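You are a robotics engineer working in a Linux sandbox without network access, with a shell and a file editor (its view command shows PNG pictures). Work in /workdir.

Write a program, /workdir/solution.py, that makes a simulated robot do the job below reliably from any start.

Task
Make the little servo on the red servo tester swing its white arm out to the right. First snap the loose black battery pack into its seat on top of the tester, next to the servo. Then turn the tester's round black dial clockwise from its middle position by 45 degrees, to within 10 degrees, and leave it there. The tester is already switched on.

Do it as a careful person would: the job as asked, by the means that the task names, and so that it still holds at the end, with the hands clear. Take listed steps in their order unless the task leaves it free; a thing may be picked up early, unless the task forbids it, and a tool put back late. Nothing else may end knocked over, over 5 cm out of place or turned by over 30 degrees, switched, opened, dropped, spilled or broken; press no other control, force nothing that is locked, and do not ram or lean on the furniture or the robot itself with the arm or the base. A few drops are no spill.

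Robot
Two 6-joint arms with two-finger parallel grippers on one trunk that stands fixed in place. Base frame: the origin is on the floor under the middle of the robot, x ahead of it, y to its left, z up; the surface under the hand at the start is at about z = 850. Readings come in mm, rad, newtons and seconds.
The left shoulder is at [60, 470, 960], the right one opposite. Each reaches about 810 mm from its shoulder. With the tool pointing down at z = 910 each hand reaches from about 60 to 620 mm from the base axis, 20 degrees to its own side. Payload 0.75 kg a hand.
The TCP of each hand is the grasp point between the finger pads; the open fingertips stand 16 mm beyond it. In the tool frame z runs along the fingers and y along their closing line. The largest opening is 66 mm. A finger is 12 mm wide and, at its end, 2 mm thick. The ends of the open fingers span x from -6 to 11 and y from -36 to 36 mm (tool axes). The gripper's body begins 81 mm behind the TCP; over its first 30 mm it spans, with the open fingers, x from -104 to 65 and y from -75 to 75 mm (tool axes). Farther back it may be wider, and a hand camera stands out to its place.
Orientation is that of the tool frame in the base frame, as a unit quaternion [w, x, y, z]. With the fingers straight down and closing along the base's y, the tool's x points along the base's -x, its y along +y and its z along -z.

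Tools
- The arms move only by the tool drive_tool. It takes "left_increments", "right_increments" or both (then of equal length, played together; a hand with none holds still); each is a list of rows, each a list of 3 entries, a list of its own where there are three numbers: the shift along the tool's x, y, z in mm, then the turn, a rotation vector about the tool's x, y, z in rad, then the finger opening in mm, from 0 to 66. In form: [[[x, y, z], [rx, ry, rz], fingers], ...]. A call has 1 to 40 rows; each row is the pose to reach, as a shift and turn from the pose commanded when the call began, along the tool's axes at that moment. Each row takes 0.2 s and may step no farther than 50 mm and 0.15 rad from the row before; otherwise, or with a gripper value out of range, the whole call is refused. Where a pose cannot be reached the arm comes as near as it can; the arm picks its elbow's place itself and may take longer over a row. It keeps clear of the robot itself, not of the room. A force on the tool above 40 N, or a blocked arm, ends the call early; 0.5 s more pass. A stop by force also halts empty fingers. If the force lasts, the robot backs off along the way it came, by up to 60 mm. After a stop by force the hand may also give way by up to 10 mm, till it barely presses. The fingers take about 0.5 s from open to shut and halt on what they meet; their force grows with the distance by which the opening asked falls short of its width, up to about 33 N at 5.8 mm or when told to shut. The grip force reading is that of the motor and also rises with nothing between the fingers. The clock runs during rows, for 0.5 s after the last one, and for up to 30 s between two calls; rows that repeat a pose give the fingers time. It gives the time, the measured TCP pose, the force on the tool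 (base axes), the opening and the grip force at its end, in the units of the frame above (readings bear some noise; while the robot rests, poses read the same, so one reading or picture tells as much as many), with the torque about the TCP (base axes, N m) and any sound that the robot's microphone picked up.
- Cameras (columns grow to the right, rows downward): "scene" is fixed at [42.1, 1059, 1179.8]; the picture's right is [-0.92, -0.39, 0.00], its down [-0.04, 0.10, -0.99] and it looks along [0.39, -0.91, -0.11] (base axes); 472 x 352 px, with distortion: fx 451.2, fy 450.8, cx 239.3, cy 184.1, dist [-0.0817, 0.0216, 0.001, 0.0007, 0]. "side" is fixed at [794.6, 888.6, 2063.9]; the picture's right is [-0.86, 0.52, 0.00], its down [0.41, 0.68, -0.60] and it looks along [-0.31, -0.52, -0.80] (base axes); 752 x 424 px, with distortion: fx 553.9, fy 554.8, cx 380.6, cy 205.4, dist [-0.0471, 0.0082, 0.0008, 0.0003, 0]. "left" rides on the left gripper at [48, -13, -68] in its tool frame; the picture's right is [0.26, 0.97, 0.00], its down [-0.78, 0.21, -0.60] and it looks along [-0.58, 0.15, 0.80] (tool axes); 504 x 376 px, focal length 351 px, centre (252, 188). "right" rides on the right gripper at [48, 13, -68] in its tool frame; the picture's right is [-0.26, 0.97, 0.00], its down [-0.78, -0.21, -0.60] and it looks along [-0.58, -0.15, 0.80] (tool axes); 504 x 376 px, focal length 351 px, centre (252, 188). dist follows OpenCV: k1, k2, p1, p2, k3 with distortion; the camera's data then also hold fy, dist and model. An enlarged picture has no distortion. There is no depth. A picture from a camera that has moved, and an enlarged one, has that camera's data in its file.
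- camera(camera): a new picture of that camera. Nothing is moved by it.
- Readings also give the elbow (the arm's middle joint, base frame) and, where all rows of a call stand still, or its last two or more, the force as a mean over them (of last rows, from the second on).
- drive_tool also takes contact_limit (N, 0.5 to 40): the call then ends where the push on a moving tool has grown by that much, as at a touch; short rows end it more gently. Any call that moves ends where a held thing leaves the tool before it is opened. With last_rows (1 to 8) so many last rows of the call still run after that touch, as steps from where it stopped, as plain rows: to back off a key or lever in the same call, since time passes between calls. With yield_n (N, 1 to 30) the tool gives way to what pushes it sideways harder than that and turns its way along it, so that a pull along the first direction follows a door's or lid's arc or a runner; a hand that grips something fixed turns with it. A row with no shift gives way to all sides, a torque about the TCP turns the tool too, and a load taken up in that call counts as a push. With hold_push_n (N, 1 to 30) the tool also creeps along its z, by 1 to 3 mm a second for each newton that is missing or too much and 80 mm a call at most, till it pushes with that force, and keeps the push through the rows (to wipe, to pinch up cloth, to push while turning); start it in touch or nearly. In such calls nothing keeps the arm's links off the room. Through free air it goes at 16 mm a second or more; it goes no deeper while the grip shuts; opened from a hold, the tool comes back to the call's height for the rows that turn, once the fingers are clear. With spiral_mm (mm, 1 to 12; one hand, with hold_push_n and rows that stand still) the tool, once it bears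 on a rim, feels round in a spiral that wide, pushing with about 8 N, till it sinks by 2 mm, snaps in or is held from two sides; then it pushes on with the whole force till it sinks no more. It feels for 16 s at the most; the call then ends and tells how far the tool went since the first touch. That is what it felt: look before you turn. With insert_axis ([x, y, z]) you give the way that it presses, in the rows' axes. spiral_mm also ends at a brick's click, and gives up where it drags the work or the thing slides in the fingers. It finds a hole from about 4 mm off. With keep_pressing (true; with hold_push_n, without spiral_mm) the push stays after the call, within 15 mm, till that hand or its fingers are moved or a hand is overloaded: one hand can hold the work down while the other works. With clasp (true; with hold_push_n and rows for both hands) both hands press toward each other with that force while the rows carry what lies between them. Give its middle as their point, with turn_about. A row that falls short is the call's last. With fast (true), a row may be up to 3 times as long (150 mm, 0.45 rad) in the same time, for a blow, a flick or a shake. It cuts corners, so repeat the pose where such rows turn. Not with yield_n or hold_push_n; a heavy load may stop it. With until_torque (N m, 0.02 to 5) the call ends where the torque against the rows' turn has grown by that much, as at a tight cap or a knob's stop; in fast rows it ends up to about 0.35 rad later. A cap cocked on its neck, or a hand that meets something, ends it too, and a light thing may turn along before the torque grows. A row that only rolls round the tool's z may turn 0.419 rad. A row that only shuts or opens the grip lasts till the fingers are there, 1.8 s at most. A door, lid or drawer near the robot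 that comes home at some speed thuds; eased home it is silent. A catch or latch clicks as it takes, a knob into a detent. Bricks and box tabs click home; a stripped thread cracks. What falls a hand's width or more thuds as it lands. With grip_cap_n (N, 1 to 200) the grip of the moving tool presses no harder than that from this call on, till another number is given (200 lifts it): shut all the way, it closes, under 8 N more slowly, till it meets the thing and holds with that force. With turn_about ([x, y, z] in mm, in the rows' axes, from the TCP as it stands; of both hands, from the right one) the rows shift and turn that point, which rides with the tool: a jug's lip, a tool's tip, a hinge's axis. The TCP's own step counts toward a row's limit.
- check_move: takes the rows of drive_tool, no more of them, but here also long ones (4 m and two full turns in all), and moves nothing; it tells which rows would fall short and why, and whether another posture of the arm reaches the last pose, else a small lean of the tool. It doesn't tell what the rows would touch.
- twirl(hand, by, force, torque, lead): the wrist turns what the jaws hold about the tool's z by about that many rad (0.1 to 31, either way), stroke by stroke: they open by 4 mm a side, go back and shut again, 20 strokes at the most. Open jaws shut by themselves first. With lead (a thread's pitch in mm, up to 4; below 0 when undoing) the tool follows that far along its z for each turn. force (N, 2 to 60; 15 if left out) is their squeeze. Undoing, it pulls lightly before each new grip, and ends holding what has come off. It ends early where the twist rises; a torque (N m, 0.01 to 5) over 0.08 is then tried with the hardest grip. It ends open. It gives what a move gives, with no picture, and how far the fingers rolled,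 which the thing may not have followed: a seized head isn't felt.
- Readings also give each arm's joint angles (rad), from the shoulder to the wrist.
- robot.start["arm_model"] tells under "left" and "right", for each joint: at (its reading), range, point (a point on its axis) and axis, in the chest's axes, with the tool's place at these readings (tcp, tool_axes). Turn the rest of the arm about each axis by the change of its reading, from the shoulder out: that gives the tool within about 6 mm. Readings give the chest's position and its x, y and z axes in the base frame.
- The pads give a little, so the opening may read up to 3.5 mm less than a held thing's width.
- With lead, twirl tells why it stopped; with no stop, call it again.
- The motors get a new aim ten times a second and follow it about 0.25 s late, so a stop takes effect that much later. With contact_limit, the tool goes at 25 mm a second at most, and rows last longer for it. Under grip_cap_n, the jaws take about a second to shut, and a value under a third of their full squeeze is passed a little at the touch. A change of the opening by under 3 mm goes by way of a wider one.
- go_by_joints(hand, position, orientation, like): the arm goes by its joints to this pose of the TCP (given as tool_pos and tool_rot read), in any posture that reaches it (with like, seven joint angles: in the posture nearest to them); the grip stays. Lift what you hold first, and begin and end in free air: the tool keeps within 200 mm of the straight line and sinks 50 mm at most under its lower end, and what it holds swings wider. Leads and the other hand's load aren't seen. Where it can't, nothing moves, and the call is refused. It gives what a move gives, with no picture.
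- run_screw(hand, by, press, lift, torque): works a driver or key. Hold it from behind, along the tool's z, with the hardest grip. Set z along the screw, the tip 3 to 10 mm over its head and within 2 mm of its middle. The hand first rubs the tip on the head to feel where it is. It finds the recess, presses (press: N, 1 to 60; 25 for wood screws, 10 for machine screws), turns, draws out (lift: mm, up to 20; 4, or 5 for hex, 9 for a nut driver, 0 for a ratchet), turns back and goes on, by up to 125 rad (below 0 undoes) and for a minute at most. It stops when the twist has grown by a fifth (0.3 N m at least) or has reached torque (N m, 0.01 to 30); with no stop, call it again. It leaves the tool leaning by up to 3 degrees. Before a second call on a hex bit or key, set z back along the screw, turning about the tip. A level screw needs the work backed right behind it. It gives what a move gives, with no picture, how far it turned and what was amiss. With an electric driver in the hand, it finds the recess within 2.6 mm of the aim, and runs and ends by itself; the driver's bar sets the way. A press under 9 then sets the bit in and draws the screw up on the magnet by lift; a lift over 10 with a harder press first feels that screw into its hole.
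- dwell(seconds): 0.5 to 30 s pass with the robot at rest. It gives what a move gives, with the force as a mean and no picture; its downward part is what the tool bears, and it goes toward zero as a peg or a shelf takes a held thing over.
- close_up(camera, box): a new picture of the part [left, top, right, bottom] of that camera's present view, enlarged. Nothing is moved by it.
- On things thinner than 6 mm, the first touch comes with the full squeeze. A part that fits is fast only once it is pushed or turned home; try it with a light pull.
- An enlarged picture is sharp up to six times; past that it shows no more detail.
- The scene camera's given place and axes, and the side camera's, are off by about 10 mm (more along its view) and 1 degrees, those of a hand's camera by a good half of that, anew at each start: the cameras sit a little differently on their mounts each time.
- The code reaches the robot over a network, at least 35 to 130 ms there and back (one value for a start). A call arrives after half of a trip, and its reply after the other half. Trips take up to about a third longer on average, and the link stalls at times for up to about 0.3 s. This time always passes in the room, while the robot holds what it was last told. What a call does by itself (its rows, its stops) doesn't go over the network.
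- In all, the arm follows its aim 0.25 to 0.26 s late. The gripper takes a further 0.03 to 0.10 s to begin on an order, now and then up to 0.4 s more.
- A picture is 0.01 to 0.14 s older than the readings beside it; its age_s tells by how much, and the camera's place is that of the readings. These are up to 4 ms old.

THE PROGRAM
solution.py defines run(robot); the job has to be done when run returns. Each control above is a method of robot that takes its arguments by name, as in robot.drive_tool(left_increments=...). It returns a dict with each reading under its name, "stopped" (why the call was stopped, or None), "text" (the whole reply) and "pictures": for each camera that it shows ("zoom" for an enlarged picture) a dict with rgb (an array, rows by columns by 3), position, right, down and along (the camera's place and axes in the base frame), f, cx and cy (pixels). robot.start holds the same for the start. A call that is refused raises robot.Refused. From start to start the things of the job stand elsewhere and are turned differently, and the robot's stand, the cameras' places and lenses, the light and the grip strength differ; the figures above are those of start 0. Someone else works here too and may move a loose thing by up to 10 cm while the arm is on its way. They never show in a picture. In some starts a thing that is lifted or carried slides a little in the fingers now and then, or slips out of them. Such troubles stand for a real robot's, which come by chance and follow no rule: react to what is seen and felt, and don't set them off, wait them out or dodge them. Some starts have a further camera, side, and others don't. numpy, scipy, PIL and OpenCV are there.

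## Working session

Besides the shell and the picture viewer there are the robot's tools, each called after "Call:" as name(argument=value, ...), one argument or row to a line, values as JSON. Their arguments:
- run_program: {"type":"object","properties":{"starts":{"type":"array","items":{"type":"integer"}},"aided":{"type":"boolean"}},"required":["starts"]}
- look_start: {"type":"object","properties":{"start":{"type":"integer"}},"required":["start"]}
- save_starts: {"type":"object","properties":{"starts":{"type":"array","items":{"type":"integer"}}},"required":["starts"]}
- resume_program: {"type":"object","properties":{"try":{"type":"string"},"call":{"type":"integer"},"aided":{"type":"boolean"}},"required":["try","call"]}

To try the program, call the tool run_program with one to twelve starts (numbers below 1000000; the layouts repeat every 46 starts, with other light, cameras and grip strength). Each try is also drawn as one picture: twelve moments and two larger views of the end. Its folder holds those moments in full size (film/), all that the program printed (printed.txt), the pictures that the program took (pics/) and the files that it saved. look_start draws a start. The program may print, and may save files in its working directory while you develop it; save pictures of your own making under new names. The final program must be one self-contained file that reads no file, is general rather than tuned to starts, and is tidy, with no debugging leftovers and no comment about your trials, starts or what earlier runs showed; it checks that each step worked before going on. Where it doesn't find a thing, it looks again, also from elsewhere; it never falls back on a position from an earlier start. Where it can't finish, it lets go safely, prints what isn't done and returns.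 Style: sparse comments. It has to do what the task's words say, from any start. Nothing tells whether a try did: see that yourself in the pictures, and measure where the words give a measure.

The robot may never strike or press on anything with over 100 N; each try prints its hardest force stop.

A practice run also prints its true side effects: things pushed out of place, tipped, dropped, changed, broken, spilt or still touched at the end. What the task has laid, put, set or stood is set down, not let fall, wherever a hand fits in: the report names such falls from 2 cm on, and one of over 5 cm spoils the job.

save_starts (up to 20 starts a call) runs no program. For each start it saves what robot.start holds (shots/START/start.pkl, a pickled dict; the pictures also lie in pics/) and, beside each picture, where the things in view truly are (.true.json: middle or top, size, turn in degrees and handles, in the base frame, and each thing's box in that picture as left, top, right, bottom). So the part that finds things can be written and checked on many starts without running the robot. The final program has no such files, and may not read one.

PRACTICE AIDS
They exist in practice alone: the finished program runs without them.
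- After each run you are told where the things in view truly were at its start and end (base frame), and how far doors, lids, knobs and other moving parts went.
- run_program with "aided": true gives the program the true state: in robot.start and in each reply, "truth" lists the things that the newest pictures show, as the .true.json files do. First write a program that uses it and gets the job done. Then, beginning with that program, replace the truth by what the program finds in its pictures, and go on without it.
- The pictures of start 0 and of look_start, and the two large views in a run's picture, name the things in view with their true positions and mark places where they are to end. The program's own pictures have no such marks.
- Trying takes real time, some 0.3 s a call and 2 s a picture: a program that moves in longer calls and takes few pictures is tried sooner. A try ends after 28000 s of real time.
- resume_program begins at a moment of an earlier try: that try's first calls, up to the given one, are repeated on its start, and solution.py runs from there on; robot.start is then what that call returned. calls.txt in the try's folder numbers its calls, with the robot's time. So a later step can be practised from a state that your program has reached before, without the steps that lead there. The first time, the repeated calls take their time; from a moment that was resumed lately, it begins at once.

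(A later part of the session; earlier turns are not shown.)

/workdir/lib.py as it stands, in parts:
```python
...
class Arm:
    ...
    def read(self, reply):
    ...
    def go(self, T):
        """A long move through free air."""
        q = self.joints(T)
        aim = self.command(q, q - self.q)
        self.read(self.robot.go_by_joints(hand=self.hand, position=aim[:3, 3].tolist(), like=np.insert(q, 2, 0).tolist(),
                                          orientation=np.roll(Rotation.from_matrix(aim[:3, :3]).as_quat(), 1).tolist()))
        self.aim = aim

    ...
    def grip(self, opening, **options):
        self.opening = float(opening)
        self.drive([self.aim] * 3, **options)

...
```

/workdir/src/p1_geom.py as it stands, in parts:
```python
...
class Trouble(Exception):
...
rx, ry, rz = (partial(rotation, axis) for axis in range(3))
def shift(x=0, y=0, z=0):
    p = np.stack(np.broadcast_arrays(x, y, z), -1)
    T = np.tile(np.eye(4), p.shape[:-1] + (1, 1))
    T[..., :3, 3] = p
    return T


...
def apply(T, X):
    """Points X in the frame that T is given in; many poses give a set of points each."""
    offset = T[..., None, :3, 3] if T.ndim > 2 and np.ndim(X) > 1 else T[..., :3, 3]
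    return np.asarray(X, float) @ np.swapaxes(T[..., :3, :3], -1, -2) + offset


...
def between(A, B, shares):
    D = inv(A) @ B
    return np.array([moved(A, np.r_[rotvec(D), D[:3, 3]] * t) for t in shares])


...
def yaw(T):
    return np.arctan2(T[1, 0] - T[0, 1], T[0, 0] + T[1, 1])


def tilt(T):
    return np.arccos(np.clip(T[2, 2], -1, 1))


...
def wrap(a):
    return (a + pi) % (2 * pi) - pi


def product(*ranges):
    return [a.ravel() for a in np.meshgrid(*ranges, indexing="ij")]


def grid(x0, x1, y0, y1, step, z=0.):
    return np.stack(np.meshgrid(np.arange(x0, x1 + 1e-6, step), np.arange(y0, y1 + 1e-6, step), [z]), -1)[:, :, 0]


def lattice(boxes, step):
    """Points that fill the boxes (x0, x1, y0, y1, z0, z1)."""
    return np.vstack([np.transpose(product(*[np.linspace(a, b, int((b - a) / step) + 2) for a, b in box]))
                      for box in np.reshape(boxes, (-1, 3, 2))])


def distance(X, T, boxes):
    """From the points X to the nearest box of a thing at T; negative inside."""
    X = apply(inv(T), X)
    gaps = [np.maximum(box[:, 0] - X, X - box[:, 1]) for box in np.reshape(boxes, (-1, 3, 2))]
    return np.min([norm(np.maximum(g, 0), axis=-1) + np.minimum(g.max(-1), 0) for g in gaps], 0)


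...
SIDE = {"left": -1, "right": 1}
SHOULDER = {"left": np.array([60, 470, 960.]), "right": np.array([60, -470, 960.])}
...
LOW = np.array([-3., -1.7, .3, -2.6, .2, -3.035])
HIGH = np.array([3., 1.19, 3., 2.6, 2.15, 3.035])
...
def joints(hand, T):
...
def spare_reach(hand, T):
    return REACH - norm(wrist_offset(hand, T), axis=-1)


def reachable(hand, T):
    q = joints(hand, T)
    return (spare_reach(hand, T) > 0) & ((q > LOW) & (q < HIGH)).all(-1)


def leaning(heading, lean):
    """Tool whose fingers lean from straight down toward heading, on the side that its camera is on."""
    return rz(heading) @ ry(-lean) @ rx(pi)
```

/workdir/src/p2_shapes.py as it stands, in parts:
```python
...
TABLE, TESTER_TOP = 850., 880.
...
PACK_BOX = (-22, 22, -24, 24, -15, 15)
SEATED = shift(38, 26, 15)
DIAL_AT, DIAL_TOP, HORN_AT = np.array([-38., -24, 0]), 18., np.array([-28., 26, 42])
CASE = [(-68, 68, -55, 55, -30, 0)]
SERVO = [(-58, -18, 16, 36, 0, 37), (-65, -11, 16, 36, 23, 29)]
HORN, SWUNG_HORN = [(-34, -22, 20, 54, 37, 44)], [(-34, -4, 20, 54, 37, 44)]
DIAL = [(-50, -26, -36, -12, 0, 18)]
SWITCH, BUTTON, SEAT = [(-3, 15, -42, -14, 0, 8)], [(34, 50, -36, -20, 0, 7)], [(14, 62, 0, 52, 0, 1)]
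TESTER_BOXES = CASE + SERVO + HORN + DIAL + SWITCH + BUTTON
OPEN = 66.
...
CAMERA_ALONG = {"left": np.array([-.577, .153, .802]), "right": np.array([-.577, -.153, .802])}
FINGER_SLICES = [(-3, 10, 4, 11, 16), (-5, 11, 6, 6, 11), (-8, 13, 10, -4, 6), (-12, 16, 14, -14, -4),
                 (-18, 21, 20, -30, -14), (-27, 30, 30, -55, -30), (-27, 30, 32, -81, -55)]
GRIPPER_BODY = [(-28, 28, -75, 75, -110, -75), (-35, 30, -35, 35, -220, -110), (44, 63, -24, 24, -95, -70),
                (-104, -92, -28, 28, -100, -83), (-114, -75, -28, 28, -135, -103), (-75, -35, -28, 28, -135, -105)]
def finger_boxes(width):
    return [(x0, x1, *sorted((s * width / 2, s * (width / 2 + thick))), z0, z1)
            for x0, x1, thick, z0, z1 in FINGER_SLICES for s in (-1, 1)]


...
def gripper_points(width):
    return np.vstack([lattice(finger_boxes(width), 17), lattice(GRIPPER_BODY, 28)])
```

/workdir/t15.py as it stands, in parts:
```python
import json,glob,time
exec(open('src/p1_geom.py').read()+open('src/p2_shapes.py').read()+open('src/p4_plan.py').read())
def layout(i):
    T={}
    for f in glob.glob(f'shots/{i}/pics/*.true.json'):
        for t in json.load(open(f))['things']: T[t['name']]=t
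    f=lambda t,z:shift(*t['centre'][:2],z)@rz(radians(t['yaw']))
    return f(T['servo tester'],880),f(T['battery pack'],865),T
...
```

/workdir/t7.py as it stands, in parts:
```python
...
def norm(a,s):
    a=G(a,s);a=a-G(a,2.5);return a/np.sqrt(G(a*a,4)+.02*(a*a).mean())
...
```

```bash
cd /workdir; python - <<'E'
s=open('src/p1_geom.py').read()
a=s.index("def reachable"); b=s.index("def leaning")
s=s[:a]+'''def reachable(hand, T):
    """Apart from the narrow gap in the last joint's range."""
    q = joints(hand, T)
    return (spare_reach(hand, T) > 0) & ((q > LOW) & (q < HIGH))[..., :5].all(-1)


'''+s[b:]
open('src/p1_geom.py','w').write(s)
s=open('src/p2_shapes.py').read()
s=s.replace('''    return np.vstack([lattice(finger_boxes(width), 17), lattice(GRIPPER_BODY, 28)])''','''    return np.vstack([lattice(finger_boxes(width), 22), lattice(GRIPPER_BODY[2:], 28), lattice(GRIPPER_BODY[:2], 38)])''')
open('src/p2_shapes.py','w').write(s)
E
cat > src/p4_plan.py <<'E'

# ---------------------------------------------------------------- planning

PADS = shift(-3, 0, -8)
LOOK_FROM = 50.
PACK_OPENING, DIAL_OPENING = 60., 44.
DIAL_GRIP = shift(*DIAL_AT[:2], 13.5)
HEADINGS, LEANS = product(np.arange(4) * pi / 2, radians(np.arange(-18, 43, 6)))
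GRASPS = leaning(HEADINGS, LEANS) @ PADS
SPOTS = grid(340, 540, -400, 320, 40).reshape(-1, 3)


def lean_of(T):
    return np.arcsin(np.clip(T[..., 2, 0], -1, 1))


def backed(T, far):
    """The tool drawn back along its fingers, but more upward where these lean far."""
    steeper = ry(np.maximum(lean_of(T) - radians(20), 0))
    return T @ steeper @ shift(z=-far) @ inv(steeper)


def clearance(T, things, points):
    """Of points on the tool from the table and the (pose, boxes) things, less an allowance for unknown tilt."""
    X = apply(T, points)
    gap = np.min([X[..., 2] - TABLE] + [distance(X, at, boxes) for at, boxes in things], 0)
    return (gap - .05 * np.maximum(norm(points, axis=1) - 30, 0)).min(-1)


def arm_cost(hand, T, margin):
    """How awkward it is to come up to each of the tool poses; infinite where it can't be done."""
    cost = np.full(T.shape[:-2], inf)
    near = spare_reach(hand, T) > margin
    T = T[near]
    steps = np.stack([T, shift(z=15) @ T, backed(T, LOOK_FROM)])
    q, spare = joints(hand, steps), spare_reach(hand, steps).min(0)
    roll, bend = abs(q[..., 5]).max(0), q[..., 4].min(0)
    cost[near] = np.where(reachable(hand, steps).all(0) & (spare > margin) & (bend > .3 + .005 * margin),
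                          np.maximum(30 - spare, 0) / 12 + 3 * np.maximum(roll - 2.7, 0) + 3 * np.maximum(.7 - bend, 0)
                          + 1.5 * abs(lean_of(T) - radians(22)), inf)
    return cost


def room_cost(T, things, width):
    room = np.minimum(*(clearance(U, things, gripper_points(width)) for U in (T, backed(T, 20))))
    return np.where(room > 2, np.maximum(4.5 - room, 0) / 2, inf)


def work_cost(hand, T, things, margin, width=OPEN):
    cost = arm_cost(hand, T, margin)
    ok = cost < inf
    cost[ok] += room_cost(T[ok], things, width)
    return cost


def both_hands(cost, *arguments):
    return np.stack([cost(hand, *arguments) for hand in SIDE])


def cheapest(costs):
    """Hand and further indices of the least of costs[hand, ...], or None."""
    h, *rest = np.unravel_index(costs.argmin(), costs.shape)
    return (list(SIDE)[h], *rest) if costs.min() < inf else None


def seat_costs(tester, margin):
    return both_hands(work_cost, tester @ SEATED @ GRASPS, [(tester, TESTER_BOXES)], margin, PACK_OPENING)


def free_places(tester, clutter, height):
    """Poses for the pack on the table, clear of everything else."""
    free = distance(SPOTS + [0, 0, TABLE], tester, CASE) > 70
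    free &= norm(SPOTS[:, None, :2] - clutter, axis=-1).min(1, initial=inf) > 55
    k, turn = product(np.flatnonzero(free), radians(np.arange(0, 360, 15)))
    return shift(SPOTS[k, 0], SPOTS[k, 1], TABLE + height / 2) @ rz(turn)


def plan_set_down(pack, places, picks, grasps, wishes, things, margin):
    """Hand, index of the grasp and place from which the pack can be picked again as wished."""
    def costs_at(at, offered, poses, cost, *arguments):
        out = np.full((2, len(at), len(poses)), inf)
        for h, hand in enumerate(SIDE):
            ks = np.flatnonzero(offered[h] < inf)
            out[h][:, ks] = cost(hand, at[:, None] @ poses[ks], *arguments) + offered[h, ks]
        return out

    def totals(at, *how):
        onward = 0 if wishes is None else costs_at(at, wishes, GRASPS, *how).min((0, 2))
        return costs_at(at, picks, grasps, *how) + (onward + norm(at[:, :2, 3] - pack[:2, 3], axis=1) / 200)[:, None]

    rough = totals(places, arm_cost, margin + 15).min((0, 2))
    order = np.argsort(rough)[:np.sum(rough < inf)]
    for first in range(0, len(order), 12):
        at = places[order[first:first + 12]]
        if best := cheapest(totals(at, work_cost, things, margin + 15)):
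            return best[0], best[2], at[best[1]]
    return None


def servo_grips(tester, things, margin):
    """(hand, grip, opening) for holding the tester by its servo, easiest first."""
    grips = []
    for x, heading, opening in ((-48, 0, 50.), (-38, pi / 2, OPEN), (-38, -pi / 2, OPEN)):
        askew, lean = product(radians(np.arange(-30, 31, 7.5)), radians(np.arange(12, 55, 6)))
        G = shift(x, 26, 29) @ leaning(heading + askew, lean) @ PADS
        for hand in SIDE:
            cost = work_cost(hand, tester @ G, things, margin, opening) + 5 * abs(askew)
            grips += [(cost[k], hand, G[k], opening) for k in np.flatnonzero(cost < inf)]
    return [grip[1:] for grip in sorted(grips, key=lambda grip: grip[0])]


def can_slide(hand, tester, goal, grip, obstacles):
    way = between(tester, goal, np.linspace(0, 1, 6))
    roll = joints(hand, way @ grip)[:, 5]
    if (spare_reach(hand, way @ grip) < 3).any() or not reachable(hand, backed(goal @ grip, LOOK_FROM)):
        return False
    if abs(np.unwrap(roll[::-1])).max() > HIGH[5] + .12 and abs(np.unwrap(roll)).max() > HIGH[5] + .12:
        return False
    X = np.c_[obstacles, np.full(len(obstacles), TABLE)]
    least = np.minimum(distance(X, tester, CASE) - 1, 12)
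    return all((distance(X, T, CASE) > least).all() for T in way[1:])


def nearer_places(home, margin):
    """Places for the tester where its seat and dial are within easy reach, the least changed first."""
    x, y, turn = product(np.arange(-130, 31, 10), np.arange(-100, 101, 10), np.arange(-48, 49, 6))
    far, turned = np.hypot(x, y) / 38, abs(turn) / 20
    room = room_cost(home @ SEATED @ GRASPS, [(home, TESTER_BOXES)], PACK_OPENING)
    usable = (room < inf) & (LEANS > .4)
    for ks in np.array_split(np.argsort(np.maximum(far, turned) + .1 * (far + turned)), 30):
        places = shift(x[ks], y[ks]) @ home @ rz(radians(turn[ks]))
        cost = both_hands(arm_cost, places[:, None] @ SEATED @ GRASPS[usable], margin + 12) + room[usable]
        dial = np.min([norm(apply(places, DIAL_AT) - at, axis=1) for at in SHOULDER.values()], 0)
        yield from places[(cost.min((0, 2)) < 2) & (dial < 700)]


def plan_stroke(tester, things, angle, margin):
    """Hand, grip and the part of a turn of the dial that it can make in one go."""
    step = radians(5) * np.sign(angle)
    G = DIAL_GRIP @ leaning(np.arange(72)[:, None] * step, radians(np.arange(-18, 49, 6))) @ PADS
    cost = both_hands(work_cost, tester @ G, things, margin, DIAL_OPENING)
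    roll = both_hands(joints, tester @ G)[..., 5]
    cost[abs(roll) > HIGH[5] - .1] = inf
    for steps in range(int(np.ceil(angle / step)), 0, -1):
        total = np.max([np.roll(cost, -k, 1) for k in range(steps + 1)], 0)
        total[np.ptp([np.roll(roll, -k, 1) for k in range(steps + 1)], axis=0) > pi] = inf
        if best := cheapest(total):
            return best[0], G[best[1:]], np.sign(angle) * min(abs(angle), abs(steps * step))
    raise Trouble("the dial is out of reach")
E
cat > t16.py <<'E'
from t15 import *
import sys
def hl(G): 
    return (round(degrees(np.arctan2(-G[0,1]*-1,-G[1,1]))),round(degrees(lean_of(G))))
for i in range(36):
    T,B,W=layout(i);t0=time.time();home=T;out=[]
    ty=W['practice board']['centre'][1] if 'practice board' in W else T[1,3]+170
    clutter=np.array([[506+d*.64,ty-62+d*.77] for d in (-22,0,22)]+[[570+a,ty+b] for a in(-25,0,25) for b in(-35,0,35)]+[[538,ty+135],[528,ty+62]])
    wishes=seat_costs(T,8)
    if not cheapest(wishes):
        things=[(T,TESTER_BOXES),(B,[PACK_BOX])]
        grips=servo_grips(T,things,8);obst=np.vstack([clutter,apply(B,lattice([PACK_BOX],20))[:,:2]])
        found=None
        for n,goal in enumerate(nearer_places(home,8)):
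            for hand,G,op in grips[:6]:
                if can_slide(hand,T,goal,G,obst): found=goal;break
            if found is not None:break
        if found is None: print(i,'NO DRAG',len(grips));continue
        out.append(f'drag {hand} {hl(G)} n{n} {(goal-T)[:2,3]} {degrees(wrap(yaw(goal)-yaw(T))):.0f}');T=goal
        wishes=seat_costs(T,8)
    things=[(T,TESTER_BOXES)]
    picks=both_hands(work_cost,B@GRASPS,things,8)
    if not cheapest(picks+wishes):
        r=plan_set_down(B,free_places(T,clutter,30),picks,GRASPS,wishes,things,8)
        if r is None: print(i,'NO SET');continue
        out.append(f'move {r[0]} {hl(GRASPS[r[1]])} {r[2][:2,3]} {degrees(yaw(r[2])):.0f}');B=r[2];picks=both_hands(work_cost,B@GRASPS,things,8)
    h,k=cheapest(picks+wishes);out.append(f'seat {h} {hl(GRASPS[k])} {(picks+wishes).min():.1f}')
    try:
        h,G,a=plan_stroke(T,[(T,CASE+SERVO+SWUNG_HORN+SWITCH+BUTTON),(T@SEATED,[PACK_BOX])],radians(-45),8);out.append(f'dial {h} {hl(G)} {degrees(a):.0f}')
    except Trouble: out.append('NO DIAL')
    print(i,' | '.join(out),f'{time.time()-t0:.1f}s',flush=True)
E
python t16.py
```

```text
0 drag left (0, 30) n0 [-10. -10.] -6 | seat right (90, 42) 2.4 | dial right (60, 30) -45 1.0s
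1 drag left (-8, 42) n4 [-70.  20.] 24 | seat left (0, 30) 2.2 | dial left (60, 36) -45 0.6s
2 seat left (90, 36) 1.0 | dial left (95, 42) -35 0.2s
3 seat right (180, 24) 0.1 | dial right (95, -18) -25 0.4s
4 drag left (90, 54) n0 [-40.  20.] -24 | move right (180, 24) [420. -80.] 180 | seat left (90, 42) 2.1 | dial left (70, 42) -45 1.6s
5 seat right (90, 42) 1.5 | dial right (125, 24) -45 0.5s
6 seat right (90, 42) 1.4 | dial left (85, 30) -45 0.3s
7 seat right (180, 36) 0.7 | dial left (70, 42) -45 0.2s
8 drag right (0, 30) n0 [-30. -20.] 18 | seat right (0, 30) 2.0 | dial right (80, 30) -45 0.7s
9 drag left (0, 24) n0 [-10.  10.] 0 | move right (90, 24) [420. -80.] -75 | seat left (0, 30) 1.4 | dial left (45, 48) -30 1.7s
10 move right (180, 24) [420. -40.] 150 | seat left (180, 24) 0.9 | NO DIAL 0.6s
11 seat left (90, 42) 2.5 | dial left (150, 42) -30 0.1s
12 drag right (0, 30) n0 [-40. -30.] 12 | seat right (0, 30) 1.6 | dial right (50, 48) -35 0.5s
13 move left (90, 24) [420.   0.] 165 | seat left (180, 24) 0.1 | NO DIAL 0.9s
14 drag right (112, 54) n0 [-10.   0.] 6 | seat right (90, 42) 2.6 | dial right (130, 42) -10 0.2s
15 drag right (0, 30) n0 [-30. -30.] 18 | move right (-90, 24) [ 460. -240.] 45 | seat right (-90, 42) 2.1 | NO DIAL 1.8s
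16 move right (180, 24) [380. -80.] 150 | seat left (180, 24) 0.6 | NO DIAL 1.6s
17 drag left (0, 24) n0 [-20.  20.] 0 | seat left (0, 30) 1.5 | dial left (50, 48) -35 0.5s
18 seat right (180, 24) 0.1 | NO DIAL 0.2s
19 seat right (90, 24) 0.8 | dial right (120, 30) -40 0.3s
20 move right (90, 24) [ 460. -160.] 30 | seat right (-90, 42) 3.2 | NO DIAL 1.2s
21 drag left (0, 36) n0 [-20. -10.] -12 | seat right (90, 42) 2.8 | dial left (60, 42) -40 0.4s
22 drag left (90, 42) n0 [-20.  20.] -12 | move right (180, 24) [420. -80.] 180 | seat left (90, 42) 1.6 | dial left (120, 24) -45 1.4s
23 move left (90, 24) [420.   0.] 180 | seat left (180, 24) 0.4 | dial left (150, 42) -10 0.7s
24 seat right (180, 24) 0.1 | dial left (95, 42) -35 0.3s
25 seat right (90, 30) 2.0 | dial right (75, 30) -45 0.4s
26 move right (90, 24) [340. -40.] 0 | seat left (-90, 12) 1.5 | dial right (70, 30) -45 1.6s
27 move right (180, 24) [ 460. -200.] -45 | seat right (0, 30) 1.6 | dial right (60, 30) -45 1.4s
28 drag right (90, 48) n0 [-30. -10.] -18 | seat right (90, 42) 2.1 | dial right (120, 24) -45 0.5s
29 move left (90, 24) [420.   0.] 165 | seat left (180, 24) 1.3 | dial left (150, 42) -10 1.1s
30 seat right (180, 24) 0.1 | dial right (150, 42) -30 0.3s
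31 seat right (180, 24) 0.1 | dial left (60, 30) -45 0.5s
32 drag left (0, 24) n0 [-30.  20.] 6 | seat left (0, 30) 1.8 | dial left (75, 30) -45 0.6s
33 seat right (90, 42) 1.5 | dial right (125, 24) -45 0.4s
34 drag left (7, 42) n0 [-30. -20.] -6 | seat right (90, 42) 2.9 | dial right (80, 42) -45 0.4s
35 move left (90, 24) [460.   0.] 180 | seat left (180, 42) 1.6 | NO DIAL 0.7s
```

```bash
cd /workdir; python - <<'E'
s=open('src/p2_shapes.py').read()
a=s.index("FINGER_SLICES"); 
s=s[:a]+'''FINGER_LEVELS = np.array([16, 10, 3, -5, -14, -24, -35, -47, -60, -75])
FINGER_SECTIONS = np.transpose([np.interp(-FINGER_LEVELS, [-16, 47, 60], size)
                                for size in ([-2, -27, -24], [9, 28, 24], [2.5, 27, 32])] + [FINGER_LEVELS])
GRIPPER_BODY = [(-28, 28, -75, 75, -110, -75), (-35, 30, -35, 35, -220, -110), (44, 63, -24, 24, -95, -70),
                (-104, -92, -28, 28, -100, -83), (-114, -75, -28, 28, -135, -103), (-75, -35, -28, 28, -135, -105)]


def finger_boxes(width):
    return [(x0, x1, *sorted((s * width / 2, s * (width / 2 + thick))), z0, z1)
            for (x0, x1, thick, z0), z1 in zip(FINGER_SECTIONS[1:], FINGER_LEVELS) for s in (-1, 1)]


@lru_cache
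def gripper_points(width):
    fingers = [(x, s * (width / 2 + y), z) for x0, x1, thick, z in FINGER_SECTIONS
               for x in np.linspace(x0, x1, 3) for y in (0, thick) for s in (-1, 1)]
    return np.vstack([fingers, lattice(GRIPPER_BODY[:2], 38), lattice(GRIPPER_BODY[2:], 28)])

'''
open('src/p2_shapes.py','w').write(s)
E
cat > /tmp/a.py <<'E'
from t15 import *
np.set_printoptions(linewidth=200,suppress=True)
T=shift(0,0,880)
print(clearance(T@SEATED@GRASPS,[(T,TESTER_BOXES)],gripper_points(60.)).round().reshape(4,-1))
for z,w in ((13.5,44.),(17,38.)):
  hs=np.arange(0,360,15)
  G=shift(*DIAL_AT[:2],z)@leaning(radians(hs)[:,None],radians(np.arange(-18,55,6)))@PADS
  c=clearance(T@G,[(T,CASE+SERVO+SWUNG_HORN+SWITCH+BUTTON),(T@SEATED,[PACK_BOX])],gripper_points(w))
  print(np.r_[[hs],c.T[::-1]].round().astype(int))
E
PYTHONPATH=. python /tmp/a.py
```

```text
Traceback (most recent call last):
  File "/tmp/a.py", line 1, in <module>
    from t15 import *
  File "/workdir/t15.py", line 2, in <module>
    exec(open('src/p1_geom.py').read()+open('src/p2_shapes.py').read()+open('src/p4_plan.py').read())
    ~~~~^^^^^^^^^^^^^^^^^^^^^^^^^^^^^^^^^^^^^^^^^^^^^^^^^^^^^^^^^^^^^^^^^^^^^^^^^^^^^^^^^^^^^^^^^^^^^
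  File "<string>", line 10, in <module>
ModuleNotFoundError: No module named 'cv2'
```

```bash
cd /workdir && ls -la . src old && cat src/p1_geom.py src/p2_shapes.py
```

```text
.:
total 362976
drwxr-xr-x  9 agent agent      4096 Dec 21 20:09 .
drwxr-xr-x 22 root  root       4096 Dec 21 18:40 ..
-rw-r--r--  1 agent agent       880 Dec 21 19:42 dbg.py
-rw-r--r--  1 agent agent      1608 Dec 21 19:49 exp.py
-rw-r--r--  1 agent agent      2727 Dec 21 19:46 exp_snap.py
-rw-r--r--  1 agent agent 132664660 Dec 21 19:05 fit0.pkl
-rw-r--r--  1 agent agent 132666157 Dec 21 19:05 fit1.pkl
-rw-r--r--  1 agent agent  53066566 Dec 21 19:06 fitb0.pkl
-rw-r--r--  1 agent agent  53068762 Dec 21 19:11 fitb1.pkl
-rw-r--r--  1 agent agent      1806 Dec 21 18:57 kin.py
-rw-r--r--  1 agent agent     25232 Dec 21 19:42 lib.py
-rw-r--r--  1 agent agent       217 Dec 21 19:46 mk.py
-rw-r--r--  1 agent agent       830 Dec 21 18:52 mont.py
drwxr-xr-x  3 agent agent      4096 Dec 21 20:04 old
drwxr-xr-x  2 agent agent      4096 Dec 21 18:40 pics
-rw-r--r--  1 agent agent       477 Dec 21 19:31 pm.py
drwxr-xr-x 12 agent agent      4096 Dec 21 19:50 runs
drwxr-xr-x 38 agent agent      4096 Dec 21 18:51 shots
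-rw-r--r--  1 agent agent     27942 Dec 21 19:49 solution.py
drwxr-xr-x  2 agent agent      4096 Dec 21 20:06 src
drwxr-xr-x  3 agent agent      4096 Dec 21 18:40 start0
-rw-r--r--  1 agent agent      1302 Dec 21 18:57 t1.py
-rw-r--r--  1 agent agent      3022 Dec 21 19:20 t10.py
-rw-r--r--  1 agent agent      3051 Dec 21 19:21 t11.py
-rw-r--r--  1 agent agent      1523 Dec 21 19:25 t12.py
-rw-r--r--  1 agent agent      1735 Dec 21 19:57 t13.py
-rw-r--r--  1 agent agent       784 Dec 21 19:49 t14.py
-rw-r--r--  1 agent agent      1474 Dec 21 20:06 t15.py
-rw-r--r--  1 agent agent      1822 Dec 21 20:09 t16.py
-rw-r--r--  1 agent agent       323 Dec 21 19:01 t2.py
-rw-r--r--  1 agent agent      2362 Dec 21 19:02 t3.py
-rw-r--r--  1 agent agent      2679 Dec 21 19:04 t4.py
-rw-r--r--  1 agent agent      1399 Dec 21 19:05 t5.py
-rw-r--r--  1 agent agent      1590 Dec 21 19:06 t6.py
-rw-r--r--  1 agent agent      3871 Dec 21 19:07 t7.py
-rw-r--r--  1 agent agent       912 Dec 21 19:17 t8.py
-rw-r--r--  1 agent agent      1176 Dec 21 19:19 t9.py
-rw-r--r--  1 agent agent       900 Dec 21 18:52 tab.py
drwxr-xr-x  2 agent agent      4096 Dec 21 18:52 v
-rw-r--r--  1 agent agent      5529 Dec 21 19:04 vis0.py

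old:
total 40
drwxr-xr-x 3 agent agent  4096 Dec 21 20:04 .
drwxr-xr-x 9 agent agent  4096 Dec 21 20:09 ..
-rw-r--r-- 1 agent agent 25232 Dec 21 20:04 lib1.py
drwxr-xr-x 2 agent agent  4096 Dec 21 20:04 src1

src:
total 52
drwxr-xr-x 2 agent agent  4096 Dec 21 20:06 .
drwxr-xr-x 9 agent agent  4096 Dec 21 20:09 ..
-rw-r--r-- 1 agent agent  5108 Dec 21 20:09 p1_geom.py
-rw-r--r-- 1 agent agent  1867 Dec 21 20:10 p2_shapes.py
-rw-r--r-- 1 agent agent 15457 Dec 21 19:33 p2_vis.py
-rw-r--r-- 1 agent agent  5309 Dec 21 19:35 p3_arm.py
-rw-r--r-- 1 agent agent  6978 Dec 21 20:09 p4_plan.py
"""Snap the battery pack onto the servo tester, then turn the tester's dial 45 degrees clockwise.

Poses are 4x4 matrices in mm. The tester's frame lies in the middle of its top face and the pack's in its
centre, both with the print upright. The readings are off by an amount that changes with the arm's posture,
so each thing is measured anew by the camera of the hand that is about to touch it.
"""
import itertools
from functools import lru_cache, partial

import cv2
import numpy as np
from numpy import cos, degrees, inf, pi, radians, sin
from numpy.linalg import inv, norm
from scipy.spatial.transform import Rotation


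class Trouble(Exception):
    pass


# ---------------------------------------------------------------- geometry

def rotation(axis, angle):
    T = np.tile(np.eye(4), np.shape(angle) + (1, 1))
    i, j = (axis + 1) % 3, (axis + 2) % 3
    T[..., i, i] = T[..., j, j] = cos(angle)
    T[..., j, i], T[..., i, j] = sin(angle), -sin(angle)
    return T


rx, ry, rz = (partial(rotation, axis) for axis in range(3))


def shift(x=0, y=0, z=0):
    p = np.stack(np.broadcast_arrays(x, y, z), -1)
    T = np.tile(np.eye(4), p.shape[:-1] + (1, 1))
    T[..., :3, 3] = p
    return T


def pose(R, p):
    T = shift(*p)
    T[:3, :3] = R
    return T


def apply(T, X):
    """Points X in the frame that T is given in; many poses give a set of points each."""
    offset = T[..., None, :3, 3] if T.ndim > 2 and np.ndim(X) > 1 else T[..., :3, 3]
    return np.asarray(X, float) @ np.swapaxes(T[..., :3, :3], -1, -2) + offset


def rotvec(T):
    return Rotation.from_matrix(T[:3, :3]).as_rotvec()


def moved(T, x):
    return T @ pose(Rotation.from_rotvec(x[:3]).as_matrix(), x[3:])


def between(A, B, shares):
    D = inv(A) @ B
    return np.array([moved(A, np.r_[rotvec(D), D[:3, 3]] * t) for t in shares])


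def apart(A, B):
    return norm(A[:3, 3] - B[:3, 3]), norm(rotvec(inv(A) @ B))


def yaw(T):
    return np.arctan2(T[1, 0] - T[0, 1], T[0, 0] + T[1, 1])


def tilt(T):
    return np.arccos(np.clip(T[2, 2], -1, 1))


def levelling(T, pivot, height):
    """The turn about pivot and the lift that bring T level and to the given height."""
    axis = np.cross(T[:3, 2], [0, 0, 1])
    C = moved(shift(*pivot), np.r_[axis / np.sinc(tilt(T) / pi), 0, 0, 0]) @ shift(*-pivot)
    return shift(z=height - (C @ T)[2, 3]) @ C


def wrap(a):
    return (a + pi) % (2 * pi) - pi


def product(*ranges):
    return [a.ravel() for a in np.meshgrid(*ranges, indexing="ij")]


def grid(x0, x1, y0, y1, step, z=0.):
    return np.stack(np.meshgrid(np.arange(x0, x1 + 1e-6, step), np.arange(y0, y1 + 1e-6, step), [z]), -1)[:, :, 0]


def lattice(boxes, step):
    """Points that fill the boxes (x0, x1, y0, y1, z0, z1)."""
    return np.vstack([np.transpose(product(*[np.linspace(a, b, int((b - a) / step) + 2) for a, b in box]))
                      for box in np.reshape(boxes, (-1, 3, 2))])


def distance(X, T, boxes):
    """From the points X to the nearest box of a thing at T; negative inside."""
    X = apply(inv(T), X)
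    gaps = [np.maximum(box[:, 0] - X, X - box[:, 1]) for box in np.reshape(boxes, (-1, 3, 2))]
    return np.min([norm(np.maximum(g, 0), axis=-1) + np.minimum(g.max(-1), 0) for g in gaps], 0)


# ---------------------------------------------------------------- kinematics

SIDE = {"left": -1, "right": 1}
SHOULDER = {"left": np.array([60, 470, 960.]), "right": np.array([60, -470, 960.])}
UPPER, UPPER_BEND, FORE, TOOL = np.hypot(59.55, 300), np.arctan2(59.55, 300), 300., 200.
REACH = 602.
LOW = np.array([-3., -1.7, .3, -2.6, .2, -3.035])
HIGH = np.array([3., 1.19, 3., 2.6, 2.15, 3.035])


def forward(hand, q):
    s, q = SIDE[hand], np.moveaxis(q, -1, 0)
    elbow = shift(*SHOULDER[hand]) @ rz(s * q[0]) @ ry(q[1] + UPPER_BEND) @ shift(z=UPPER)
    wrist = elbow @ ry(q[2] - UPPER_BEND - pi / 2) @ shift(FORE)
    return wrist @ rx(s * q[3]) @ ry(q[4]) @ rx(s * q[5]) @ ry(pi / 2) @ shift(z=TOOL)


def wrist_offset(hand, T):
    return apply(T, [0, 0, -TOOL]) - SHOULDER[hand]


def joints(hand, T):
    x, y, z = np.moveaxis(wrist_offset(hand, T), -1, 0)
    c = np.clip((x * x + y * y + z * z - UPPER ** 2 - FORE ** 2) / (2 * UPPER * FORE), -1, 1)
    bend, waist, s = np.arccos(c), np.arctan2(y, x), SIDE[hand]
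    upper = np.arctan2(np.hypot(x, y), z) - np.arctan2(FORE * sin(bend), UPPER + FORE * c)
    M = ry(pi / 2 - upper - bend) @ rz(-waist) @ T @ ry(-pi / 2)
    return np.stack([s * waist, upper - UPPER_BEND, bend + UPPER_BEND, s * np.arctan2(M[..., 1, 0], -M[..., 2, 0]),
                     np.arccos(np.clip(M[..., 0, 0], -1, 1)), s * np.arctan2(M[..., 0, 1], M[..., 0, 2])], -1)


def spare_reach(hand, T):
    return REACH - norm(wrist_offset(hand, T), axis=-1)


def reachable(hand, T):
    """Apart from the narrow gap in the last joint's range."""
    q = joints(hand, T)
    return (spare_reach(hand, T) > 0) & ((q > LOW) & (q < HIGH))[..., :5].all(-1)


def leaning(heading, lean):
    """Tool whose fingers lean from straight down toward heading, on the side that its camera is on."""
    return rz(heading) @ ry(-lean) @ rx(pi)


# ---------------------------------------------------------------- shapes

TABLE, TESTER_TOP = 850., 880.
PACK_SIZE = np.array([44., 48, 30])
PACK_BOX = (-22, 22, -24, 24, -15, 15)
SEATED = shift(38, 26, 15)
DIAL_AT, DIAL_TOP, HORN_AT = np.array([-38., -24, 0]), 18., np.array([-28., 26, 42])
CASE = [(-68, 68, -55, 55, -30, 0)]
SERVO = [(-58, -18, 16, 36, 0, 37), (-65, -11, 16, 36, 23, 29)]
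HORN, SWUNG_HORN = [(-34, -22, 20, 54, 37, 44)], [(-34, -4, 20, 54, 37, 44)]
DIAL = [(-50, -26, -36, -12, 0, 18)]
SWITCH, BUTTON, SEAT = [(-3, 15, -42, -14, 0, 8)], [(34, 50, -36, -20, 0, 7)], [(14, 62, 0, 52, 0, 1)]
TESTER_BOXES = CASE + SERVO + HORN + DIAL + SWITCH + BUTTON

OPEN = 66.
CAMERA_AT = {"left": np.array([47.6, -12.7, -68.1]), "right": np.array([47.6, 12.7, -68.1])}
CAMERA_ALONG = {"left": np.array([-.577, .153, .802]), "right": np.array([-.577, -.153, .802])}
FINGER_LEVELS = np.array([16, 10, 3, -5, -14, -24, -35, -47, -60, -75])
FINGER_SECTIONS = np.transpose([np.interp(-FINGER_LEVELS, [-16, 47, 60], size)
                                for size in ([-2, -27, -24], [9, 28, 24], [2.5, 27, 32])] + [FINGER_LEVELS])
GRIPPER_BODY = [(-28, 28, -75, 75, -110, -75), (-35, 30, -35, 35, -220, -110), (44, 63, -24, 24, -95, -70),
                (-104, -92, -28, 28, -100, -83), (-114, -75, -28, 28, -135, -103), (-75, -35, -28, 28, -135, -105)]


def finger_boxes(width):
    return [(x0, x1, *sorted((s * width / 2, s * (width / 2 + thick))), z0, z1)
            for (x0, x1, thick, z0), z1 in zip(FINGER_SECTIONS[1:], FINGER_LEVELS) for s in (-1, 1)]


@lru_cache
def gripper_points(width):
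    fingers = [(x, s * (width / 2 + y), z) for x0, x1, thick, z in FINGER_SECTIONS
               for x in np.linspace(x0, x1, 3) for y in (0, thick) for s in (-1, 1)]
    return np.vstack([fingers, lattice(GRIPPER_BODY[:2], 38), lattice(GRIPPER_BODY[2:], 28)])
```

```bash
cd /workdir && cat src/p4_plan.py t15.py t16.py
```

```text
# ---------------------------------------------------------------- planning

PADS = shift(-3, 0, -8)
LOOK_FROM = 50.
PACK_OPENING, DIAL_OPENING = 60., 44.
DIAL_GRIP = shift(*DIAL_AT[:2], 13.5)
HEADINGS, LEANS = product(np.arange(4) * pi / 2, radians(np.arange(-18, 43, 6)))
GRASPS = leaning(HEADINGS, LEANS) @ PADS
SPOTS = grid(340, 540, -400, 320, 40).reshape(-1, 3)


def lean_of(T):
    return np.arcsin(np.clip(T[..., 2, 0], -1, 1))


def backed(T, far):
    """The tool drawn back along its fingers, but more upward where these lean far."""
    steeper = ry(np.maximum(lean_of(T) - radians(20), 0))
    return T @ steeper @ shift(z=-far) @ inv(steeper)


def clearance(T, things, points):
    """Of points on the tool from the table and the (pose, boxes) things, less an allowance for unknown tilt."""
    X = apply(T, points)
    gap = np.min([X[..., 2] - TABLE] + [distance(X, at, boxes) for at, boxes in things], 0)
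    return (gap - .05 * np.maximum(norm(points, axis=1) - 30, 0)).min(-1)


def arm_cost(hand, T, margin):
    """How awkward it is to come up to each of the tool poses; infinite where it can't be done."""
    cost = np.full(T.shape[:-2], inf)
    near = spare_reach(hand, T) > margin
    T = T[near]
    steps = np.stack([T, shift(z=15) @ T, backed(T, LOOK_FROM)])
    q, spare = joints(hand, steps), spare_reach(hand, steps).min(0)
    roll, bend = abs(q[..., 5]).max(0), q[..., 4].min(0)
    cost[near] = np.where(reachable(hand, steps).all(0) & (spare > margin) & (bend > .3 + .005 * margin),
                          np.maximum(30 - spare, 0) / 12 + 3 * np.maximum(roll - 2.7, 0) + 3 * np.maximum(.7 - bend, 0)
                          + 1.5 * abs(lean_of(T) - radians(22)), inf)
    return cost


def room_cost(T, things, width):
    room = np.minimum(*(clearance(U, things, gripper_points(width)) for U in (T, backed(T, 20))))
    return np.where(room > 2, np.maximum(4.5 - room, 0) / 2, inf)


def work_cost(hand, T, things, margin, width=OPEN):
    cost = arm_cost(hand, T, margin)
    ok = cost < inf
    cost[ok] += room_cost(T[ok], things, width)
    return cost


def both_hands(cost, *arguments):
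    return np.stack([cost(hand, *arguments) for hand in SIDE])


def cheapest(costs):
    """Hand and further indices of the least of costs[hand, ...], or None."""
    h, *rest = np.unravel_index(costs.argmin(), costs.shape)
    return (list(SIDE)[h], *rest) if costs.min() < inf else None


def seat_costs(tester, margin):
    return both_hands(work_cost, tester @ SEATED @ GRASPS, [(tester, TESTER_BOXES)], margin, PACK_OPENING)


def free_places(tester, clutter, height):
    """Poses for the pack on the table, clear of everything else."""
    free = distance(SPOTS + [0, 0, TABLE], tester, CASE) > 70
    free &= norm(SPOTS[:, None, :2] - clutter, axis=-1).min(1, initial=inf) > 55
    k, turn = product(np.flatnonzero(free), radians(np.arange(0, 360, 15)))
    return shift(SPOTS[k, 0], SPOTS[k, 1], TABLE + height / 2) @ rz(turn)


def plan_set_down(pack, places, picks, grasps, wishes, things, margin):
    """Hand, index of the grasp and place from which the pack can be picked again as wished."""
    def costs_at(at, offered, poses, cost, *arguments):
        out = np.full((2, len(at), len(poses)), inf)
        for h, hand in enumerate(SIDE):
            ks = np.flatnonzero(offered[h] < inf)
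            out[h][:, ks] = cost(hand, at[:, None] @ poses[ks], *arguments) + offered[h, ks]
        return out

    def totals(at, *how):
        onward = 0 if wishes is None else costs_at(at, wishes, GRASPS, *how).min((0, 2))
        return costs_at(at, picks, grasps, *how) + (onward + norm(at[:, :2, 3] - pack[:2, 3], axis=1) / 200)[:, None]

    rough = totals(places, arm_cost, margin + 15).min((0, 2))
    order = np.argsort(rough)[:np.sum(rough < inf)]
    for first in range(0, len(order), 12):
        at = places[order[first:first + 12]]
        if best := cheapest(totals(at, work_cost, things, margin + 15)):
            return best[0], best[2], at[best[1]]
    return None


def servo_grips(tester, things, margin):
    """(hand, grip, opening) for holding the tester by its servo, easiest first."""
    grips = []
    for x, heading, opening in ((-48, 0, 50.), (-38, pi / 2, OPEN), (-38, -pi / 2, OPEN)):
        askew, lean = product(radians(np.arange(-30, 31, 7.5)), radians(np.arange(12, 55, 6)))
        G = shift(x, 26, 29) @ leaning(heading + askew, lean) @ PADS
        for hand in SIDE:
            cost = work_cost(hand, tester @ G, things, margin, opening) + 5 * abs(askew)
            grips += [(cost[k], hand, G[k], opening) for k in np.flatnonzero(cost < inf)]
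    return [grip[1:] for grip in sorted(grips, key=lambda grip: grip[0])]


def can_slide(hand, tester, goal, grip, obstacles):
    way = between(tester, goal, np.linspace(0, 1, 6))
    roll = joints(hand, way @ grip)[:, 5]
    if (spare_reach(hand, way @ grip) < 3).any() or not reachable(hand, backed(goal @ grip, LOOK_FROM)):
        return False
    if abs(np.unwrap(roll[::-1])).max() > HIGH[5] + .12 and abs(np.unwrap(roll)).max() > HIGH[5] + .12:
        return False
    X = np.c_[obstacles, np.full(len(obstacles), TABLE)]
    least = np.minimum(distance(X, tester, CASE) - 1, 12)
    return all((distance(X, T, CASE) > least).all() for T in way[1:])


def nearer_places(home, margin):
    """Places for the tester where its seat and dial are within easy reach, the least changed first."""
    x, y, turn = product(np.arange(-130, 31, 10), np.arange(-100, 101, 10), np.arange(-48, 49, 6))
    far, turned = np.hypot(x, y) / 38, abs(turn) / 20
    room = room_cost(home @ SEATED @ GRASPS, [(home, TESTER_BOXES)], PACK_OPENING)
    usable = (room < inf) & (LEANS > .4)
    for ks in np.array_split(np.argsort(np.maximum(far, turned) + .1 * (far + turned)), 30):
        places = shift(x[ks], y[ks]) @ home @ rz(radians(turn[ks]))
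        cost = both_hands(arm_cost, places[:, None] @ SEATED @ GRASPS[usable], margin + 12) + room[usable]
        dial = np.min([norm(apply(places, DIAL_AT) - at, axis=1) for at in SHOULDER.values()], 0)
        yield from places[(cost.min((0, 2)) < 2) & (dial < 700)]


def plan_stroke(tester, things, angle, margin):
    """Hand, grip and the part of a turn of the dial that it can make in one go."""
    step = radians(5) * np.sign(angle)
    G = DIAL_GRIP @ leaning(np.arange(72)[:, None] * step, radians(np.arange(-18, 49, 6))) @ PADS
    cost = both_hands(work_cost, tester @ G, things, margin, DIAL_OPENING)
    roll = both_hands(joints, tester @ G)[..., 5]
    cost[abs(roll) > HIGH[5] - .1] = inf
    for steps in range(int(np.ceil(angle / step)), 0, -1):
        total = np.max([np.roll(cost, -k, 1) for k in range(steps + 1)], 0)
        total[np.ptp([np.roll(roll, -k, 1) for k in range(steps + 1)], axis=0) > pi] = inf
        if best := cheapest(total):
            return best[0], G[best[1:]], np.sign(angle) * min(abs(angle), abs(steps * step))
    raise Trouble("the dial is out of reach")
import json,glob,time
exec(open('src/p1_geom.py').read()+open('src/p2_shapes.py').read()+open('src/p4_plan.py').read())
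def layout(i):
    T={}
    for f in glob.glob(f'shots/{i}/pics/*.true.json'):
        for t in json.load(open(f))['things']: T[t['name']]=t
    f=lambda t,z:shift(*t['centre'][:2],z)@rz(radians(t['yaw']))
    return f(T['servo tester'],880),f(T['battery pack'],865),T
if __name__=='__main__':
  print(len(gripper_points(66.)))
  k,l=product(np.arange(4)*pi/2,LEANS);G=grasp(k,l)
  T0=shift(0,0,880);print(np.c_[degrees(l),clearance(T0@SEATED@G,[(T0,TESTER_BOXES)],60.),clearance(shift(0,0,865)@G,[])].round(1).reshape(4,-1,3).transpose(0,2,1))
  L2=radians(np.arange(-18,61,6))
  for at,h,w in SERVO_GRIPS: print(clearance(T0@at@grasp(h,L2),[(T0,CASE+HORN+DIAL+SWITCH+BUTTON)],w).round())
  for i in range(36):
    T,B,_=layout(i);out=[]
    for hand in SIDE:
        c=work_cost(hand,T@SEATED@G,[(T,TESTER_BOXES)],8,60.)
        if np.isfinite(c).any(): j=c.argmin();out.append((hand,int(degrees(k[j])),round(degrees(l[j])),round(c[j],1),np.isfinite(c+work_cost(hand,B@G,[(T,TESTER_BOXES)],8)).any()))
    if not out:
        for hand in SIDE:
            for at,h,w in SERVO_GRIPS:
                c=work_cost(hand,T@at@grasp(h,L2),[(T,CASE+HORN+DIAL+SWITCH+BUTTON)],8,w)
                if np.isfinite(c).any(): j=c.argmin();out.append(('servo',hand,int(degrees(h)),round(degrees(L2[j])),round(c[j],1)))
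    print(i,[tuple(map(str,o)) for o in out])
from t15 import *
import sys
def hl(G): 
    return (round(degrees(np.arctan2(-G[0,1]*-1,-G[1,1]))),round(degrees(lean_of(G))))
for i in range(36):
    T,B,W=layout(i);t0=time.time();home=T;out=[]
    ty=W['practice board']['centre'][1] if 'practice board' in W else T[1,3]+170
    clutter=np.array([[506+d*.64,ty-62+d*.77] for d in (-22,0,22)]+[[570+a,ty+b] for a in(-25,0,25) for b in(-35,0,35)]+[[538,ty+135],[528,ty+62]])
    wishes=seat_costs(T,8)
    if not cheapest(wishes):
        things=[(T,TESTER_BOXES),(B,[PACK_BOX])]
        grips=servo_grips(T,things,8);obst=np.vstack([clutter,apply(B,lattice([PACK_BOX],20))[:,:2]])
        found=None
        for n,goal in enumerate(nearer_places(home,8)):
            for hand,G,op in grips[:6]:
                if can_slide(hand,T,goal,G,obst): found=goal;break
            if found is not None:break
        if found is None: print(i,'NO DRAG',len(grips));continue
        out.append(f'drag {hand} {hl(G)} n{n} {(goal-T)[:2,3]} {degrees(wrap(yaw(goal)-yaw(T))):.0f}');T=goal
        wishes=seat_costs(T,8)
    things=[(T,TESTER_BOXES)]
    picks=both_hands(work_cost,B@GRASPS,things,8)
    if not cheapest(picks+wishes):
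        r=plan_set_down(B,free_places(T,clutter,30),picks,GRASPS,wishes,things,8)
        if r is None: print(i,'NO SET');continue
        out.append(f'move {r[0]} {hl(GRASPS[r[1]])} {r[2][:2,3]} {degrees(yaw(r[2])):.0f}');B=r[2];picks=both_hands(work_cost,B@GRASPS,things,8)
    h,k=cheapest(picks+wishes);out.append(f'seat {h} {hl(GRASPS[k])} {(picks+wishes).min():.1f}')
    try:
        h,G,a=plan_stroke(T,[(T,CASE+SERVO+SWUNG_HORN+SWITCH+BUTTON),(T@SEATED,[PACK_BOX])],radians(-45),8);out.append(f'dial {h} {hl(G)} {degrees(a):.0f}')
    except Trouble: out.append('NO DIAL')
    print(i,' | '.join(out),f'{time.time()-t0:.1f}s',flush=True)
```

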